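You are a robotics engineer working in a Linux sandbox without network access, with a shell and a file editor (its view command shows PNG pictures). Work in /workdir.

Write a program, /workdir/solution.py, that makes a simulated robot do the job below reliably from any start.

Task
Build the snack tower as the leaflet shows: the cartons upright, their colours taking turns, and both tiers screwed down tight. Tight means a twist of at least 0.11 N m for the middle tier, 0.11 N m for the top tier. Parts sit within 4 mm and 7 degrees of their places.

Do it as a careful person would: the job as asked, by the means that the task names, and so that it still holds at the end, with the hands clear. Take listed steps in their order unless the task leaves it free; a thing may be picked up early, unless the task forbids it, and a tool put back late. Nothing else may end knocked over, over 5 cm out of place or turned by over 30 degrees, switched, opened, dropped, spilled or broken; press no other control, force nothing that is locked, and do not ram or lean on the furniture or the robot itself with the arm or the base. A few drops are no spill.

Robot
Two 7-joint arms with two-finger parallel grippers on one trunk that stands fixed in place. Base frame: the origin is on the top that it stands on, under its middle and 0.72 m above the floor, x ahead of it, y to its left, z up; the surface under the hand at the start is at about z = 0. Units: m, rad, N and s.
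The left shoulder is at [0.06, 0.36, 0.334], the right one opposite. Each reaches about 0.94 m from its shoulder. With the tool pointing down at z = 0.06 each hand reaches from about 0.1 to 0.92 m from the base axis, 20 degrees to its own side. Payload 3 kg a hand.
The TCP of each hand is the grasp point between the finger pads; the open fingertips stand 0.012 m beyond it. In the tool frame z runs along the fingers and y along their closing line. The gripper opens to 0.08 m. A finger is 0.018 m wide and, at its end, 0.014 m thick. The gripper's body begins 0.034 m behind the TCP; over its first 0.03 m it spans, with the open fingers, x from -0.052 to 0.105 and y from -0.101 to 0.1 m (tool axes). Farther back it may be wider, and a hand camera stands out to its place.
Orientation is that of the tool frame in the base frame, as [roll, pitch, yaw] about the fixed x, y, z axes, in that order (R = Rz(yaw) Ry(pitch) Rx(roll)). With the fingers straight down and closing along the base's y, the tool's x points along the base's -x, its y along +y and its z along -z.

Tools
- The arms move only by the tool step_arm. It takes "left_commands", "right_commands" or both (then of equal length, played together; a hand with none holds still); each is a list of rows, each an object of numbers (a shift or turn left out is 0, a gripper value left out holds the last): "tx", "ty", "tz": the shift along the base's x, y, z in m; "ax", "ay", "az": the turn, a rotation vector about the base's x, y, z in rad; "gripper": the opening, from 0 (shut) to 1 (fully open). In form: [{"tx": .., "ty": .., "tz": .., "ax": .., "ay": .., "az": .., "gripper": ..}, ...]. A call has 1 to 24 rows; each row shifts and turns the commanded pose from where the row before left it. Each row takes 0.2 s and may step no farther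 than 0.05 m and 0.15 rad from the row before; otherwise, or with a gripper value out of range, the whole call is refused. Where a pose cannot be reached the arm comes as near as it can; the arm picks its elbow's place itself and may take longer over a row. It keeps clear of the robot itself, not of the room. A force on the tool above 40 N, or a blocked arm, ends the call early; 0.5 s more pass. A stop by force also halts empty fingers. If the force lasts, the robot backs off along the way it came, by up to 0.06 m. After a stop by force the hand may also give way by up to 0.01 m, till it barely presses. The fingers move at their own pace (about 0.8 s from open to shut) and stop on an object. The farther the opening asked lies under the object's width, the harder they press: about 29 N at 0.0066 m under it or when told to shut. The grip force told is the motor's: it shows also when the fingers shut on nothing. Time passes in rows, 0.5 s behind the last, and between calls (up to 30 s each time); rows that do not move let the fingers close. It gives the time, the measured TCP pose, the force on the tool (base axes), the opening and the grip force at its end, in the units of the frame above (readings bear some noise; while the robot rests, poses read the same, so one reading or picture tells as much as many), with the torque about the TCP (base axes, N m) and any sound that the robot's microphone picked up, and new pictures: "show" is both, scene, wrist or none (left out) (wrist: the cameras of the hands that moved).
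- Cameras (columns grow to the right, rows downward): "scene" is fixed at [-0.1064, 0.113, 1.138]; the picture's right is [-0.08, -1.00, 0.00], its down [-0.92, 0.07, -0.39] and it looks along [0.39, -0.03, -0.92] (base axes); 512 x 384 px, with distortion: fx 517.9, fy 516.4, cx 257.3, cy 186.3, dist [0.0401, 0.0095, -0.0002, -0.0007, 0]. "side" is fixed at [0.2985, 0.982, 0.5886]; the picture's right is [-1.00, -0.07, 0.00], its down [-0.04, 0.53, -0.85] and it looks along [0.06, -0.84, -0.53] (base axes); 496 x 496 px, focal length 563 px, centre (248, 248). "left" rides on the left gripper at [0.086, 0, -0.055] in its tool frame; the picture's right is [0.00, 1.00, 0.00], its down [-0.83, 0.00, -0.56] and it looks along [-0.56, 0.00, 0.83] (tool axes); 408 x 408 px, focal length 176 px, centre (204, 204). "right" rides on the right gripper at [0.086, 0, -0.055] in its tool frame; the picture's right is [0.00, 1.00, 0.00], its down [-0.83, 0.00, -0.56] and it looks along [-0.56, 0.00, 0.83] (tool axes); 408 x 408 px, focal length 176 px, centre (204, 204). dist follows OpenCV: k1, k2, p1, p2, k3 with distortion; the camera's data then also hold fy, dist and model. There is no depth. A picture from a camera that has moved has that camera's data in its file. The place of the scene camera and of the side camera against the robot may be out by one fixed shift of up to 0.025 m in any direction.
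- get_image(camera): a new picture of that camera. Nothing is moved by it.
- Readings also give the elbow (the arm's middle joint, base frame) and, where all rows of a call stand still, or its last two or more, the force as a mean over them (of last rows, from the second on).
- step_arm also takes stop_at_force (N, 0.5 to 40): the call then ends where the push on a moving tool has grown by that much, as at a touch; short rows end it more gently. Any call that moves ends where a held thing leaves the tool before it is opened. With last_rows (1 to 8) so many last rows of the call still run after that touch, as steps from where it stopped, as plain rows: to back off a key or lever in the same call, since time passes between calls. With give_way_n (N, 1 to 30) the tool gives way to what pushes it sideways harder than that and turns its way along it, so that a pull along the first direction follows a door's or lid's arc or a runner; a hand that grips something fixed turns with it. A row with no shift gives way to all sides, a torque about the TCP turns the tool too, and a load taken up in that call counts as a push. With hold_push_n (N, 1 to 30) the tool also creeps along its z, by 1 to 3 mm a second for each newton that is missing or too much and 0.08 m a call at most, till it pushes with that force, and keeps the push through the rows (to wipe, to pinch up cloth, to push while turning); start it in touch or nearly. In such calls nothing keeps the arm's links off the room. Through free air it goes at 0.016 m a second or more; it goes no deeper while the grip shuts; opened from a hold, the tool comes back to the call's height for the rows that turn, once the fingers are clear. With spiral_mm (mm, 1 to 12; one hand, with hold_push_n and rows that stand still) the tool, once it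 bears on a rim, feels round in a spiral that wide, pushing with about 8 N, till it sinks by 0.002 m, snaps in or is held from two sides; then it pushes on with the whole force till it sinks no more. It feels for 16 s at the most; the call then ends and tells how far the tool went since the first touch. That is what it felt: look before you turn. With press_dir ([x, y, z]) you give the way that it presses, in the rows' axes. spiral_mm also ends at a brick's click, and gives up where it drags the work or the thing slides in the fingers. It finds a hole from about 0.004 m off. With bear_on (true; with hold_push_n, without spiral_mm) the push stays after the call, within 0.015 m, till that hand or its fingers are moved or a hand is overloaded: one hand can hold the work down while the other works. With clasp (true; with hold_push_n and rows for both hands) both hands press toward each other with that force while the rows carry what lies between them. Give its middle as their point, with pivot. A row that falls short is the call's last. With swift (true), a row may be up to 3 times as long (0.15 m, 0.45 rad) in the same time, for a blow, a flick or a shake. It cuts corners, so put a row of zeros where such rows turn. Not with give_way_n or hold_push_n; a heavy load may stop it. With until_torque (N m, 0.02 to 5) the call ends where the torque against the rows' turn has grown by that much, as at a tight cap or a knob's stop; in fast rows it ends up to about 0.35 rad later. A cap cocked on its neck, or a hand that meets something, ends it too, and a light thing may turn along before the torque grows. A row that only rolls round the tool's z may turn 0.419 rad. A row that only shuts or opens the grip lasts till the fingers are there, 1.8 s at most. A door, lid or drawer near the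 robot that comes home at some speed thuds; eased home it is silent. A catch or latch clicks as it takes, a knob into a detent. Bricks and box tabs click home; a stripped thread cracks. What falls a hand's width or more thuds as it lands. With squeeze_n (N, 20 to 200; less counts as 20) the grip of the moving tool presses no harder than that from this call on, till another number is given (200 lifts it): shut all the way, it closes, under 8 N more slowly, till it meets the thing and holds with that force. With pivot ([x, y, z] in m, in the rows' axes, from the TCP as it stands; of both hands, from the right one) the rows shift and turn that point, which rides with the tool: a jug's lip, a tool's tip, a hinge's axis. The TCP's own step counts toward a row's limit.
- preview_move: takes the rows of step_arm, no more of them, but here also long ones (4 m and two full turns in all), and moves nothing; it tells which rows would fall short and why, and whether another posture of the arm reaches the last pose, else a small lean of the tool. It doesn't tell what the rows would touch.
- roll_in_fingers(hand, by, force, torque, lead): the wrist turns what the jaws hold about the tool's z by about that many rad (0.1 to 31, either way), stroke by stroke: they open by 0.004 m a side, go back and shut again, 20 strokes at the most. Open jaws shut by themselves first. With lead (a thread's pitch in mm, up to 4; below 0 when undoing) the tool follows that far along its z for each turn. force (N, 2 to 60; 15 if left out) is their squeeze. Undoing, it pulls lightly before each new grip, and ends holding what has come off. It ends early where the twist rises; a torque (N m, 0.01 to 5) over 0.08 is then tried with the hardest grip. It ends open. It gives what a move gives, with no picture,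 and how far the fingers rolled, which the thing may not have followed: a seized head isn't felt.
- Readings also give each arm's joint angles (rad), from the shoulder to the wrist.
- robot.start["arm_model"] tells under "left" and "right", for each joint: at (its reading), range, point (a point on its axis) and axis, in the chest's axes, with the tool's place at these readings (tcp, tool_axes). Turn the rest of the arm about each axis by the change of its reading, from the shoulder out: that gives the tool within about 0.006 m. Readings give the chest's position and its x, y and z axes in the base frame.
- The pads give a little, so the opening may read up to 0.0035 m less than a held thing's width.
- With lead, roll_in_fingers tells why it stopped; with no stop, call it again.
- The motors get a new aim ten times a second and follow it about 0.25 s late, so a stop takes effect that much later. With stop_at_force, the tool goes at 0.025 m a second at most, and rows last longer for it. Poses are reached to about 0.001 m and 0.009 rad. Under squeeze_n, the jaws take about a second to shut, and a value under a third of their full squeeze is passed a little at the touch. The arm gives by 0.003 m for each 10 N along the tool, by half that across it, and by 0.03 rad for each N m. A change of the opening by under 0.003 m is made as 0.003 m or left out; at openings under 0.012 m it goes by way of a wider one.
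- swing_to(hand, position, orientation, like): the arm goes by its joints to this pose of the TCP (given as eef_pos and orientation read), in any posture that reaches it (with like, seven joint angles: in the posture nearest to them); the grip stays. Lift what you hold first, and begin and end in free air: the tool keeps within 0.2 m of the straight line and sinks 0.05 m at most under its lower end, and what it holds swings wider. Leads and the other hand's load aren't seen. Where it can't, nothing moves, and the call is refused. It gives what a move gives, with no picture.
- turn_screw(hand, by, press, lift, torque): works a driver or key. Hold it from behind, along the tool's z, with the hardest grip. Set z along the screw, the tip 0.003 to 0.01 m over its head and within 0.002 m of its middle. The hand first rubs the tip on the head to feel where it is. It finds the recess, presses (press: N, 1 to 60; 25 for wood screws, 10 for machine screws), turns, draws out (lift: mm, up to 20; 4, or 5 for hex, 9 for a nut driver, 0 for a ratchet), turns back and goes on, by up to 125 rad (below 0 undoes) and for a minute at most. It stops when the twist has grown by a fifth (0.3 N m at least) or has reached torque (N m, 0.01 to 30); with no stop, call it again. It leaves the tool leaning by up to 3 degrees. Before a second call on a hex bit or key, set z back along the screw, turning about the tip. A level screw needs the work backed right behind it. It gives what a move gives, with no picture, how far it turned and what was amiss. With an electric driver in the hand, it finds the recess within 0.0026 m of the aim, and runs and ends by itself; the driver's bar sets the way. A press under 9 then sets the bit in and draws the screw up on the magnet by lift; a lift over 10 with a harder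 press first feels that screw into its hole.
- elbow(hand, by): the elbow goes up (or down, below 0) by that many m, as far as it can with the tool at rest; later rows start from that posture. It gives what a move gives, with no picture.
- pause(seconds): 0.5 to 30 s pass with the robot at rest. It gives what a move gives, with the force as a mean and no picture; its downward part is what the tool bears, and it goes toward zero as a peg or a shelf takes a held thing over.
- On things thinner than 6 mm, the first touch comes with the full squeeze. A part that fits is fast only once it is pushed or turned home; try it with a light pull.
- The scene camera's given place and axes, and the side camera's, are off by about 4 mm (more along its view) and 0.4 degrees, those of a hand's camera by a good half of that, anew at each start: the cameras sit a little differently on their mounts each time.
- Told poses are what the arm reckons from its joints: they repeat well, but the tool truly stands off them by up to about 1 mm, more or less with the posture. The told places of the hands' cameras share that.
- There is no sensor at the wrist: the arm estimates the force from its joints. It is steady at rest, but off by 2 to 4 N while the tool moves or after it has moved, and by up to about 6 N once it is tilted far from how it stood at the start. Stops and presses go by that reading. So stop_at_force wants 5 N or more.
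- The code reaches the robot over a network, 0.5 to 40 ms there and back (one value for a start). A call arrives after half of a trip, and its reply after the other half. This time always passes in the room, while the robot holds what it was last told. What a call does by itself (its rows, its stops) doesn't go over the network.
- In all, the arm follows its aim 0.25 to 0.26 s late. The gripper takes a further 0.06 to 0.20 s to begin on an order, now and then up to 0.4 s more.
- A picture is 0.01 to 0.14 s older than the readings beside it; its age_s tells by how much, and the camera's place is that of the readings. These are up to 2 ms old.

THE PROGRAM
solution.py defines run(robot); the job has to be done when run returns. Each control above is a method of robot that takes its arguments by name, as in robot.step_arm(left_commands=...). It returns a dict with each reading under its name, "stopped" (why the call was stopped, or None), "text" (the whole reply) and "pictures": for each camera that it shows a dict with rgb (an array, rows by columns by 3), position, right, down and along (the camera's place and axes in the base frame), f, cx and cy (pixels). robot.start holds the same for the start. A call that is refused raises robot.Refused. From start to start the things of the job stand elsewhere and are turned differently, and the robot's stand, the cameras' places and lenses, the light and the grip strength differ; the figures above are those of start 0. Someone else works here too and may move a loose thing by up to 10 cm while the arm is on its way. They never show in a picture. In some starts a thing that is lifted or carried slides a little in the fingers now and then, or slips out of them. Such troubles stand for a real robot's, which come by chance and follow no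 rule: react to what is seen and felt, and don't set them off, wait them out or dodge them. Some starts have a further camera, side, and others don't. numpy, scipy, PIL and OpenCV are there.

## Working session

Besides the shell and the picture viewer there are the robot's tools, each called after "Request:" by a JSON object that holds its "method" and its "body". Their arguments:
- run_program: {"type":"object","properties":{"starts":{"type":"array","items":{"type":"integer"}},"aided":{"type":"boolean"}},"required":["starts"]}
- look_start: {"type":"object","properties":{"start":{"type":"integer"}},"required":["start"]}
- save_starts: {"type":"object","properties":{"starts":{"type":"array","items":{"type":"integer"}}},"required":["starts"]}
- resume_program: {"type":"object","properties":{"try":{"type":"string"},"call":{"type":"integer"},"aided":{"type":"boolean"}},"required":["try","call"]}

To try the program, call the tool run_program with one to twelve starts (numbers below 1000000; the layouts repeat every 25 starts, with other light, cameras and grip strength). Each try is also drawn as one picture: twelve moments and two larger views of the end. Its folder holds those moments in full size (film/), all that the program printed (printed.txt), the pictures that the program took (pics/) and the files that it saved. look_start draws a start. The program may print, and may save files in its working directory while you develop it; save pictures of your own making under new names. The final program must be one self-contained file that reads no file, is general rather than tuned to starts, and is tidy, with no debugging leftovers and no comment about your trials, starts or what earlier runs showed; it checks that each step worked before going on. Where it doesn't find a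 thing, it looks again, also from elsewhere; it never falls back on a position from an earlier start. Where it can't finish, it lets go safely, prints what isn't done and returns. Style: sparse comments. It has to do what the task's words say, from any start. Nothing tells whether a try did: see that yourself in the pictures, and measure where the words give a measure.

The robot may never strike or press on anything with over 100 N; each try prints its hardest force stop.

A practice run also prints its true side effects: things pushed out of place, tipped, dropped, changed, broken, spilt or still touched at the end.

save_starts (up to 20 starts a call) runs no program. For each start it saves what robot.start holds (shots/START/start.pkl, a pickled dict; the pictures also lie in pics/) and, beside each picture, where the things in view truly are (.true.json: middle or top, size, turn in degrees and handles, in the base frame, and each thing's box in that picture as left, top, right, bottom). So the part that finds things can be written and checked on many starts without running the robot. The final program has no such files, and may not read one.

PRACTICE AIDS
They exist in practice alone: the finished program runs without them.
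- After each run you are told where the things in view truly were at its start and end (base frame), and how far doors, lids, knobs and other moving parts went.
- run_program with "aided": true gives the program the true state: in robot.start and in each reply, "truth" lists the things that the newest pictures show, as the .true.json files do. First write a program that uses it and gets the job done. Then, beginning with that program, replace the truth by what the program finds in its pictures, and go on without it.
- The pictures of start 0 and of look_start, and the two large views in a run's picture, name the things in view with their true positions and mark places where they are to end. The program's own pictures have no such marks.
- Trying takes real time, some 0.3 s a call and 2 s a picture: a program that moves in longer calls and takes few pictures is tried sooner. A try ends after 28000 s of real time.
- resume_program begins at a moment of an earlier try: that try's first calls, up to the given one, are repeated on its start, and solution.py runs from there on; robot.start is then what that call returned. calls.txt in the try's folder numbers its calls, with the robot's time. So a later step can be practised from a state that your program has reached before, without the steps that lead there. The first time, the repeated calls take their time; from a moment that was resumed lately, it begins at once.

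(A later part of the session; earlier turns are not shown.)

Request:
{"method": "run_program", "body": {"starts": [3,11,12,16], "aided": true}}

```text
start 3: the program ran to its end; ended at 65 s after 116 calls; force stops 0; side effects: none; picture: runs/025_start3/film.png
truly, at the start (base frame, m): gold tower base middle [0.393, 0.059, 0.062], turned -171.0 degrees; red biscuit carton middle [0.467, 0.496, 0.052], turned -34.0 degrees; teal biscuit carton middle [0.421, 0.233, 0.052], turned 175.0 degrees; red biscuit carton middle [0.271, 0.278, 0.052], turned 119.0 degrees; teal biscuit carton middle [0.226, 0.503, 0.011], turned -137.0 degrees; red biscuit carton middle [0.329, 0.468, 0.052], turned -120.0 degrees; teal biscuit carton middle [0.384, 0.394, 0.052], turned -7.0 degrees; pink sweet carton middle [0.305, 0.339, 0.036], turned 118.0 degrees; yellow sweet carton middle [0.339, 0.296, 0.036], turned 83.0 degrees; pink sweet carton middle [0.253, 0.188, 0.009], turned 3.0 degrees; yellow sweet carton middle [0.382, 0.312, 0.036], turned 75.0 degrees; purple ribbon hoop middle [0.501, -0.373, 0.018], turned 53.0 degrees; orange lollipop middle [0.327, -0.281, 0.015], turned -3.0 degrees; orange lollipop middle [0.268, -0.357, 0.015], turned 8.0 degrees; orange lollipop middle [0.263, -0.276, 0.013], turned 133.0 degrees; middle tier middle [0.267, -0.154, 0.047], turned 174.0 degrees
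truly, at the end (base frame, m): gold tower base middle [0.393, 0.059, 0.062], turned -171.0 degrees; red biscuit carton middle [0.467, 0.496, 0.052], turned -34.0 degrees; teal biscuit carton middle [0.421, 0.233, 0.052], turned 175.0 degrees; red biscuit carton middle [0.271, 0.278, 0.052], turned 119.0 degrees; teal biscuit carton middle [0.226, 0.503, 0.011], turned -137.0 degrees; red biscuit carton middle [0.329, 0.468, 0.052], turned -120.0 degrees; teal biscuit carton middle [0.384, 0.394, 0.052], turned -7.0 degrees; pink sweet carton middle [0.305, 0.339, 0.036], turned 118.0 degrees; yellow sweet carton middle [0.339, 0.296, 0.036], turned 83.0 degrees; pink sweet carton middle [0.253, 0.188, 0.009], turned 3.0 degrees; yellow sweet carton middle [0.382, 0.312, 0.036], turned 75.0 degrees; purple ribbon hoop middle [0.501, -0.373, 0.018], turned 53.0 degrees; orange lollipop middle [0.327, -0.281, 0.015], turned -3.0 degrees; orange lollipop middle [0.249, -0.352, 0.01], turned 163.0 degrees; orange lollipop middle [0.263, -0.276, 0.013], turned 133.0 degrees; middle tier middle [0.267, -0.154, 0.047], turned 174.0 degrees

start 11: the program ran to its end; ended at 208 s after 154 calls; force stops 0; side effects: none; picture: runs/025_start11/film.png
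truly, at the start (base frame, m): gold tower base middle [0.342, -0.006, 0.062], turned -94.0 degrees; red biscuit carton middle [0.433, 0.13, 0.011], turned -37.0 degrees; teal biscuit carton middle [0.353, 0.442, 0.052], turned 110.0 degrees; red biscuit carton middle [0.47, 0.42, 0.052], turned -130.0 degrees; teal biscuit carton middle [0.187, 0.266, 0.011], turned -56.0 degrees; red biscuit carton middle [0.464, 0.353, 0.052], turned 94.0 degrees; teal biscuit carton middle [0.363, 0.242, 0.052], turned -95.0 degrees; pink sweet carton middle [0.213, 0.239, 0.024], turned 74.0 degrees; yellow sweet carton middle [0.303, 0.311, 0.036], turned 19.0 degrees; pink sweet carton middle [0.366, 0.342, 0.036], turned 156.0 degrees; yellow sweet carton middle [0.284, 0.446, 0.036], turned 96.0 degrees; purple ribbon hoop middle [0.475, -0.447, 0.017], turned -38.0 degrees; orange lollipop middle [0.313, -0.453, 0.015], turned 115.0 degrees; orange lollipop middle [0.29, -0.373, 0.015], turned 9.0 degrees; orange lollipop middle [0.225, -0.347, 0.012], turned 19.0 degrees; middle tier middle [0.278, -0.225, 0.047], turned 1.0 degrees
truly, at the end (base frame, m): gold tower base middle [0.342, -0.006, 0.062], turned -94.0 degrees; red biscuit carton middle [0.433, 0.13, 0.011], turned -37.0 degrees; teal biscuit carton middle [0.353, 0.442, 0.052], turned 110.0 degrees; red biscuit carton middle [0.47, 0.42, 0.052], turned -130.0 degrees; teal biscuit carton middle [0.187, 0.266, 0.011], turned -56.0 degrees; red biscuit carton middle [0.464, 0.353, 0.052], turned 94.0 degrees; teal biscuit carton middle [0.363, 0.242, 0.052], turned -95.0 degrees; pink sweet carton middle [0.213, 0.239, 0.024], turned 74.0 degrees; yellow sweet carton middle [0.303, 0.311, 0.036], turned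 19.0 degrees; pink sweet carton middle [0.366, 0.342, 0.036], turned 156.0 degrees; yellow sweet carton middle [0.284, 0.446, 0.036], turned 96.0 degrees; purple ribbon hoop middle [0.475, -0.447, 0.017], turned -38.0 degrees; orange lollipop middle [0.416, -0.184, 0.015], turned 32.0 degrees; orange lollipop middle [0.355, -0.346, 0.015], turned 20.0 degrees; orange lollipop middle [0.419, -0.297, 0.015], turned -177.0 degrees; middle tier middle [0.278, -0.225, 0.047], turned 1.0 degrees

start 12: the program ran to its end; ended at 237 s after 211 calls; force stops 0; side effects: none; picture: runs/025_start12/film.png
truly, at the start (base frame, m): gold tower base middle [0.344, 0.114, 0.062], turned -87.0 degrees; red biscuit carton middle [0.247, 0.449, 0.052], turned 164.0 degrees; teal biscuit carton middle [0.345, 0.541, 0.052], turned 101.0 degrees; red biscuit carton middle [0.427, 0.316, 0.052], turned -87.0 degrees; teal biscuit carton middle [0.37, 0.43, 0.052], turned -118.0 degrees; red biscuit carton middle [0.339, 0.335, 0.052], turned -120.0 degrees; teal biscuit carton middle [0.445, 0.477, 0.052], turned 143.0 degrees; pink sweet carton middle [0.279, 0.593, 0.019], turned 22.0 degrees; yellow sweet carton middle [0.247, 0.379, 0.036], turned 59.0 degrees; pink sweet carton middle [0.238, 0.311, 0.036], turned -124.0 degrees; yellow sweet carton middle [0.261, 0.219, 0.009], turned 169.0 degrees; purple ribbon hoop middle [0.526, -0.262, 0.019], turned 177.0 degrees; orange lollipop middle [0.251, -0.374, 0.007], turned -82.0 degrees; orange lollipop middle [0.184, -0.294, 0.007], turned -48.0 degrees; orange lollipop middle [0.296, -0.277, 0.015], turned 180.0 degrees; middle tier middle [0.237, -0.107, 0.047], turned -65.0 degrees
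truly, at the end (base frame, m): gold tower base middle [0.344, 0.114, 0.062], turned -87.0 degrees; red biscuit carton middle [0.247, 0.449, 0.052], turned 164.0 degrees; teal biscuit carton middle [0.345, 0.541, 0.052], turned 101.0 degrees; red biscuit carton middle [0.427, 0.316, 0.052], turned -87.0 degrees; teal biscuit carton middle [0.37, 0.43, 0.052], turned -118.0 degrees; red biscuit carton middle [0.339, 0.335, 0.052], turned -120.0 degrees; teal biscuit carton middle [0.445, 0.477, 0.052], turned 143.0 degrees; pink sweet carton middle [0.279, 0.593, 0.019], turned 22.0 degrees; yellow sweet carton middle [0.247, 0.379, 0.036], turned 59.0 degrees; pink sweet carton middle [0.238, 0.311, 0.036], turned -124.0 degrees; yellow sweet carton middle [0.261, 0.219, 0.009], turned 169.0 degrees; purple ribbon hoop middle [0.525, -0.261, 0.019], turned 177.0 degrees; orange lollipop middle [0.223, 0.021, 0.007], turned -150.0 degrees; orange lollipop middle [0.332, -0.286, 0.015], turned 34.0 degrees; orange lollipop middle [0.356, -0.207, 0.015], turned 169.0 degrees; middle tier middle [0.237, -0.102, 0.047], turned -66.0 degrees

start 16: the program ran to its end; ended at 282 s after 189 calls; force stops 0; side effects: none; picture: runs/025_start16/film.png
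truly, at the start (base frame, m): gold tower base middle [0.317, 0.024, 0.062], turned -89.0 degrees; red biscuit carton middle [0.33, 0.355, 0.052], turned 161.0 degrees; teal biscuit carton middle [0.374, 0.23, 0.052], turned -48.0 degrees; red biscuit carton middle [0.464, 0.177, 0.052], turned 32.0 degrees; teal biscuit carton middle [0.389, 0.327, 0.052], turned 110.0 degrees; red biscuit carton middle [0.449, 0.236, 0.052], turned -148.0 degrees; teal biscuit carton middle [0.192, 0.212, 0.011], turned -126.0 degrees; pink sweet carton middle [0.319, 0.448, 0.036], turned -143.0 degrees; yellow sweet carton middle [0.209, 0.279, 0.009], turned 118.0 degrees; pink sweet carton middle [0.262, 0.422, 0.036], turned -135.0 degrees; yellow sweet carton middle [0.512, 0.344, 0.009], turned -117.0 degrees; purple ribbon hoop middle [0.435, -0.466, 0.019], turned -55.0 degrees; orange lollipop middle [0.219, -0.352, 0.012], turned 154.0 degrees; orange lollipop middle [0.242, -0.49, 0.007], turned 113.0 degrees; orange lollipop middle [0.227, -0.395, 0.012], turned 9.0 degrees; middle tier middle [0.27, -0.185, 0.047], turned 98.0 degrees
truly, at the end (base frame, m): gold tower base middle [0.317, 0.024, 0.062], turned -89.0 degrees; red biscuit carton middle [0.33, 0.355, 0.052], turned 161.0 degrees; teal biscuit carton middle [0.374, 0.23, 0.052], turned -48.0 degrees; red biscuit carton middle [0.464, 0.177, 0.052], turned 32.0 degrees; teal biscuit carton middle [0.389, 0.327, 0.052], turned 110.0 degrees; red biscuit carton middle [0.449, 0.236, 0.052], turned -148.0 degrees; teal biscuit carton middle [0.192, 0.212, 0.011], turned -126.0 degrees; pink sweet carton middle [0.319, 0.448, 0.036], turned -143.0 degrees; yellow sweet carton middle [0.209, 0.279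, 0.009], turned 118.0 degrees; pink sweet carton middle [0.262, 0.422, 0.036], turned -135.0 degrees; yellow sweet carton middle [0.512, 0.344, 0.009], turned -117.0 degrees; purple ribbon hoop middle [0.435, -0.466, 0.019], turned -55.0 degrees; orange lollipop middle [0.402, -0.201, 0.015], turned 180.0 degrees; orange lollipop middle [0.379, -0.302, 0.015], turned 149.0 degrees; orange lollipop middle [0.227, -0.394, 0.012], turned 9.0 degrees; middle tier middle [0.27, -0.185, 0.047], turned 98.0 degrees
```

```bash
cd /workdir; for s in 3 11 12 16; do echo "== $s"; grep 'MOVE\|SETB\|PUT\|FOUND\|CRASH' runs/025_start$s/out.txt | tail -n +3 | grep -v 's\] missing' | cut -c1-150 | head -30; done
```

```text
== 3
MOVE roll lollipop[ 0.265 -0.383  0.018] lean 83 -> [ 0.236 -0.376  0.018] lean 83 left cost 4.9 w0 tilt 0/0 spare -0.008 yaw -97
SETBACK a swing fell short: None
SETBACK a swing fell short: None
SETBACK a swing fell short: None
SETBACK a swing fell short: None
SETBACK a swing fell short: None
SETBACK a swing fell short: None
SETBACK a swing fell short: None
SETBACK a swing fell short: None
SETBACK a swing fell short: None
SETBACK a swing fell short: None
SETBACK a swing fell short: None
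SETBACK a swing fell short: None
SETBACK a swing fell short: None
SETBACK a swing fell short: None
SETBACK a swing fell short: None
SETBACK a swing fell short: None
SETBACK a swing fell short: None
SETBACK a swing fell short: None
SETBACK a swing fell short: None
SETBACK a swing fell short: None
SETBACK a swing fell short: None
== 11
MOVE aside lollipop[ 0.233 -0.371  0.019] lean 74 -> [ 0.42  -0.271  0.019] lean 82 left cost 8.8 w21 tilt 0/8 spare 0.014 yaw -73
 PUT aside lollipop[ 0.233 -0.371  0.135] lean 74 -> [ 0.42  -0.271  0.019] lean 82 left cost 4.5 w21 tilt 8 [0.1s]
MOVE aside lollipop[ 0.339 -0.443  0.019] lean 81 -> [ 0.42  -0.171  0.019] lean 82 right cost 5.1 w21 tilt 0/1 spare 0.0 yaw 24
 PUT None [0.0s]
 FOUND [0.2s] lollipop[ 0.42 -0.19  0.02] q0.86 missing {}
MOVE roll lollipop[ 0.294 -0.397  0.018] lean 84 -> [ 0.323 -0.39   0.018] lean 84 left cost 4.7 w0 tilt 15/15 spare -0.008 yaw -82
 FOUND [0.2s] lollipop[ 0.31 -0.39  0.02] q0.73 missing {}
MOVE aside lollipop[ 0.421 -0.192  0.018] lean 83 -> [ 0.42  -0.171  0.019] lean 82 right cost 4.7 w21 tilt 0/1 spare 0.0 yaw -44
 PUT aside lollipop[ 0.421 -0.192  0.135] lean 82 -> [ 0.43  -0.208  0.019] lean 82 right cost 4.3 w21 tilt 1 [0.1s]
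MOVE aside lollipop[ 0.307 -0.395  0.019] lean 84 -> [ 0.37  -0.334  0.019] lean 82 right cost 7.1 w21 tilt 10/9 spare 0.001 yaw -71
 PUT aside lollipop[ 0.313 -0.398  0.129] lean 65 -> [ 0.377 -0.361  0.019] lean 82 right cost 5.3 w21 tilt 7 [0.1s]
== 12
MOVE aside lollipop[ 0.223 -0.378  0.01 ] lean 80 -> [ 0.37  -0.196  0.019] lean 82 left cost 5.7 w21 tilt 0/2 spare 0.0 yaw -172
SETBACK a swing fell short: None
MOVE aside lollipop[ 0.223 -0.378  0.01 ] lean 80 -> [ 0.37  -0.196  0.019] lean 82 right cost 6.4 w21 tilt 10/8 spare 0.0 yaw -172
 PUT None [0.0s]
 FOUND [0.2s] lollipop[ 0.24 -0.38  0.01] q0.92 missing {}
MOVE roll lollipop[ 0.296 -0.25   0.018] lean 83 -> [ 0.326 -0.253  0.018] lean 83 left cost 3.6 w0 tilt 0/0 spare -0.008 yaw 90
MOVE aside lollipop[ 0.312 -0.248  0.019] lean 82 -> [ 0.35  -0.196  0.019] lean 82 left cost 4.6 w21 tilt 0/0 spare 0.0 yaw 88
SETBACK things are not where they were
MOVE aside lollipop[ 0.313 -0.25   0.019] lean 82 -> [ 0.38  -0.213  0.019] lean 82 right cost 4.7 w21 tilt 10/11 spare 0.0 yaw 76
 PUT aside lollipop[ 0.322 -0.245  0.133] lean 96 -> [ 0.37  -0.23   0.019] lean 82 right cost 4.7 w21 tilt 11 [0.1s]
MOVE aside lollipop[ 0.166 -0.315  0.011] lean 81 -> [0.21  0.044 0.011] lean 82 left cost 7.4 w4 tilt 20/19 spare 0.006 yaw -130
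 PUT aside lollipop[ 0.179 -0.287  0.151] lean 81 -> [ 0.357 -0.303  0.019] lean 82 left cost 5.2 w4 tilt 19 [0.1s]
MOVE aside lollipop[ 0.239 -0.385  0.011] lean 82 -> [0.21  0.044 0.011] lean 82 left cost 7.9 w21 tilt 0/0 spare 0.0 yaw -169
SETBACK a swing fell short: None
MOVE aside lollipop[ 0.239 -0.385  0.011] lean 82 -> [0.21  0.044 0.011] lean 82 left cost 8.2 w21 tilt 30/30 spare 0.002 yaw -169
SETBACK things are not where they were
MOVE aside lollipop[ 0.239 -0.385  0.011] lean 84 -> [0.21  0.044 0.011] lean 82 right cost 8.9 w21 tilt 0/2 spare 0.0 yaw -169
 PUT aside lollipop[ 0.252 -0.39   0.124] lean 85 -> [0.21  0.044 0.011] lean 82 right cost 5.6 w21 tilt 10 [0.1s]
== 16
MOVE aside lollipop[ 0.266 -0.479  0.011] lean 81 -> [ 0.39  -0.276  0.019] lean 82 right cost 6.6 w4 tilt 30/31 spare 0.001 yaw 22
 PUT aside lollipop[ 0.273 -0.484  0.121] lean 91 -> [ 0.39  -0.276  0.019] lean 82 right cost 4.8 w4 tilt 32 [0.1s]
MOVE roll lollipop[ 0.226 -0.421  0.011] lean 80 -> [ 0.196 -0.421  0.015] lean 80 left cost 10.6 w0 tilt 21/21 spare -0.008 yaw -85
SETBACK things are not where they were
MOVE roll lollipop[ 0.223 -0.415  0.01 ] lean 81 -> [ 0.193 -0.414  0.014] lean 81 right cost 11.3 w0 tilt 15/15 spare -0.008 yaw -85
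SETBACK things are not where they were
MOVE roll lollipop[ 0.223 -0.419  0.011] lean 74 -> [ 0.193 -0.42   0.015] lean 74 left cost 11.9 w0 tilt 21/21 spare -0.008 yaw -82
SETBACK the fingers met something
MOVE roll lollipop[ 0.223 -0.419  0.011] lean 76 -> [ 0.193 -0.419  0.015] lean 76 right cost 13.6 w0 tilt 21/21 spare -0.008 yaw -84
SETBACK the fingers met something
MOVE roll lollipop[ 0.223 -0.418  0.011] lean 75 -> [ 0.194 -0.419  0.015] lean 75 left cost 14.4 w0 tilt 21/21 spare -0.008 yaw -83
SETBACK things are not where they were
MOVE roll lollipop[ 0.217 -0.418  0.011] lean 81 -> [ 0.187 -0.417  0.015] lean 81 right cost 14.6 w0 tilt 15/15 spare -0.008 yaw -87
SETBACK things are not where they were
MOVE roll lollipop[ 0.223 -0.42   0.011] lean 77 -> [ 0.193 -0.419  0.015] lean 77 left cost 17.2 w0 tilt 21/21 spare -0.008 yaw -86
SETBACK the fingers met something
MOVE roll lollipop[ 0.223 -0.419  0.011] lean 76 -> [ 0.193 -0.419  0.015] lean 76 right cost 17.8 w0 tilt 21/21 spare -0.008 yaw -86
SETBACK the fingers met something
MOVE push lollipop[ 0.223 -0.421  0.012] lean 78 -> [ 0.185 -0.307  0.012] lean 78 right cost 13.0 w0 tilt 20/20 spare -0.008 yaw -87
SETBACK things are not where they were
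MOVE push lollipop[ 0.203 -0.422  0.011] lean 73 -> [ 0.205 -0.302  0.011] lean 73 right cost 11.9 w0 tilt 20/20 spare -0.008 yaw -91
SETBACK things are not where they were
 FOUND [0.2s] lollipop[ 0.23 -0.42  0.02] q0.77 missing {}
MOVE aside lollipop[ 0.229 -0.329  0.018] lean 73 -> [ 0.4   -0.174  0.019] lean 82 left cost 6.9 w21 tilt 0/9 spare 0.0 yaw 64
 PUT aside lollipop[ 0.228 -0.33   0.134] lean 73 -> [ 0.4   -0.174  0.019] lean 82 left cost 5.1 w21 tilt 9 [0.1s]
MOVE roll lollipop[ 0.229 -0.419  0.018] lean 74 -> [ 0.258 -0.412  0.018] lean 74 left cost 12.2 w0 tilt 15/15 spare -0.008 yaw -83
SETBACK a swing fell short: None
MOVE roll lollipop[ 0.229 -0.419  0.018] lean 74 -> [ 0.258 -0.412  0.018] lean 74 left cost 13.9 w0 tilt 15/15 spare -0.008 yaw -83
SETBACK a swing fell short: None
MOVE roll lollipop[ 0.229 -0.419  0.018] lean 74 -> [ 0.258 -0.412  0.018] lean 74 left cost 15.6 w0 tilt 15/15 spare -0.008 yaw -83
```

```bash
cd /workdir && ls && wc -l src/*.py
```

```text
ba.py
ba33.pkl
ba33b.pkl
build.py
dev.py
e_loll.py
ed.py
explib.py
hooks.py
lg.sh
lol.py
ma.sh
mkexp.py
mock.py
mon.txt
o1
o1.txt
o2
o2.txt
pics
probeR.pkl
runs
shots
sm.sh
solution.py
src
src_022
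src_ctx5
start0
t1.py
t2.py
t3.py
t4.py
th.py
tk.py
tka.sh
tp.py
tpa.sh
tprev.py
util.py
v
worlds
   234 src/s1_geom.py
   139 src/s2_models.py
   166 src/s3_vision.py
   332 src/s4_find.py
   114 src/s5_arm.py
   341 src/s6_plan.py
   381 src/s7_scene.py
   101 src/s8_robot.py
   447 src/s9_job.py
  2255 total
```

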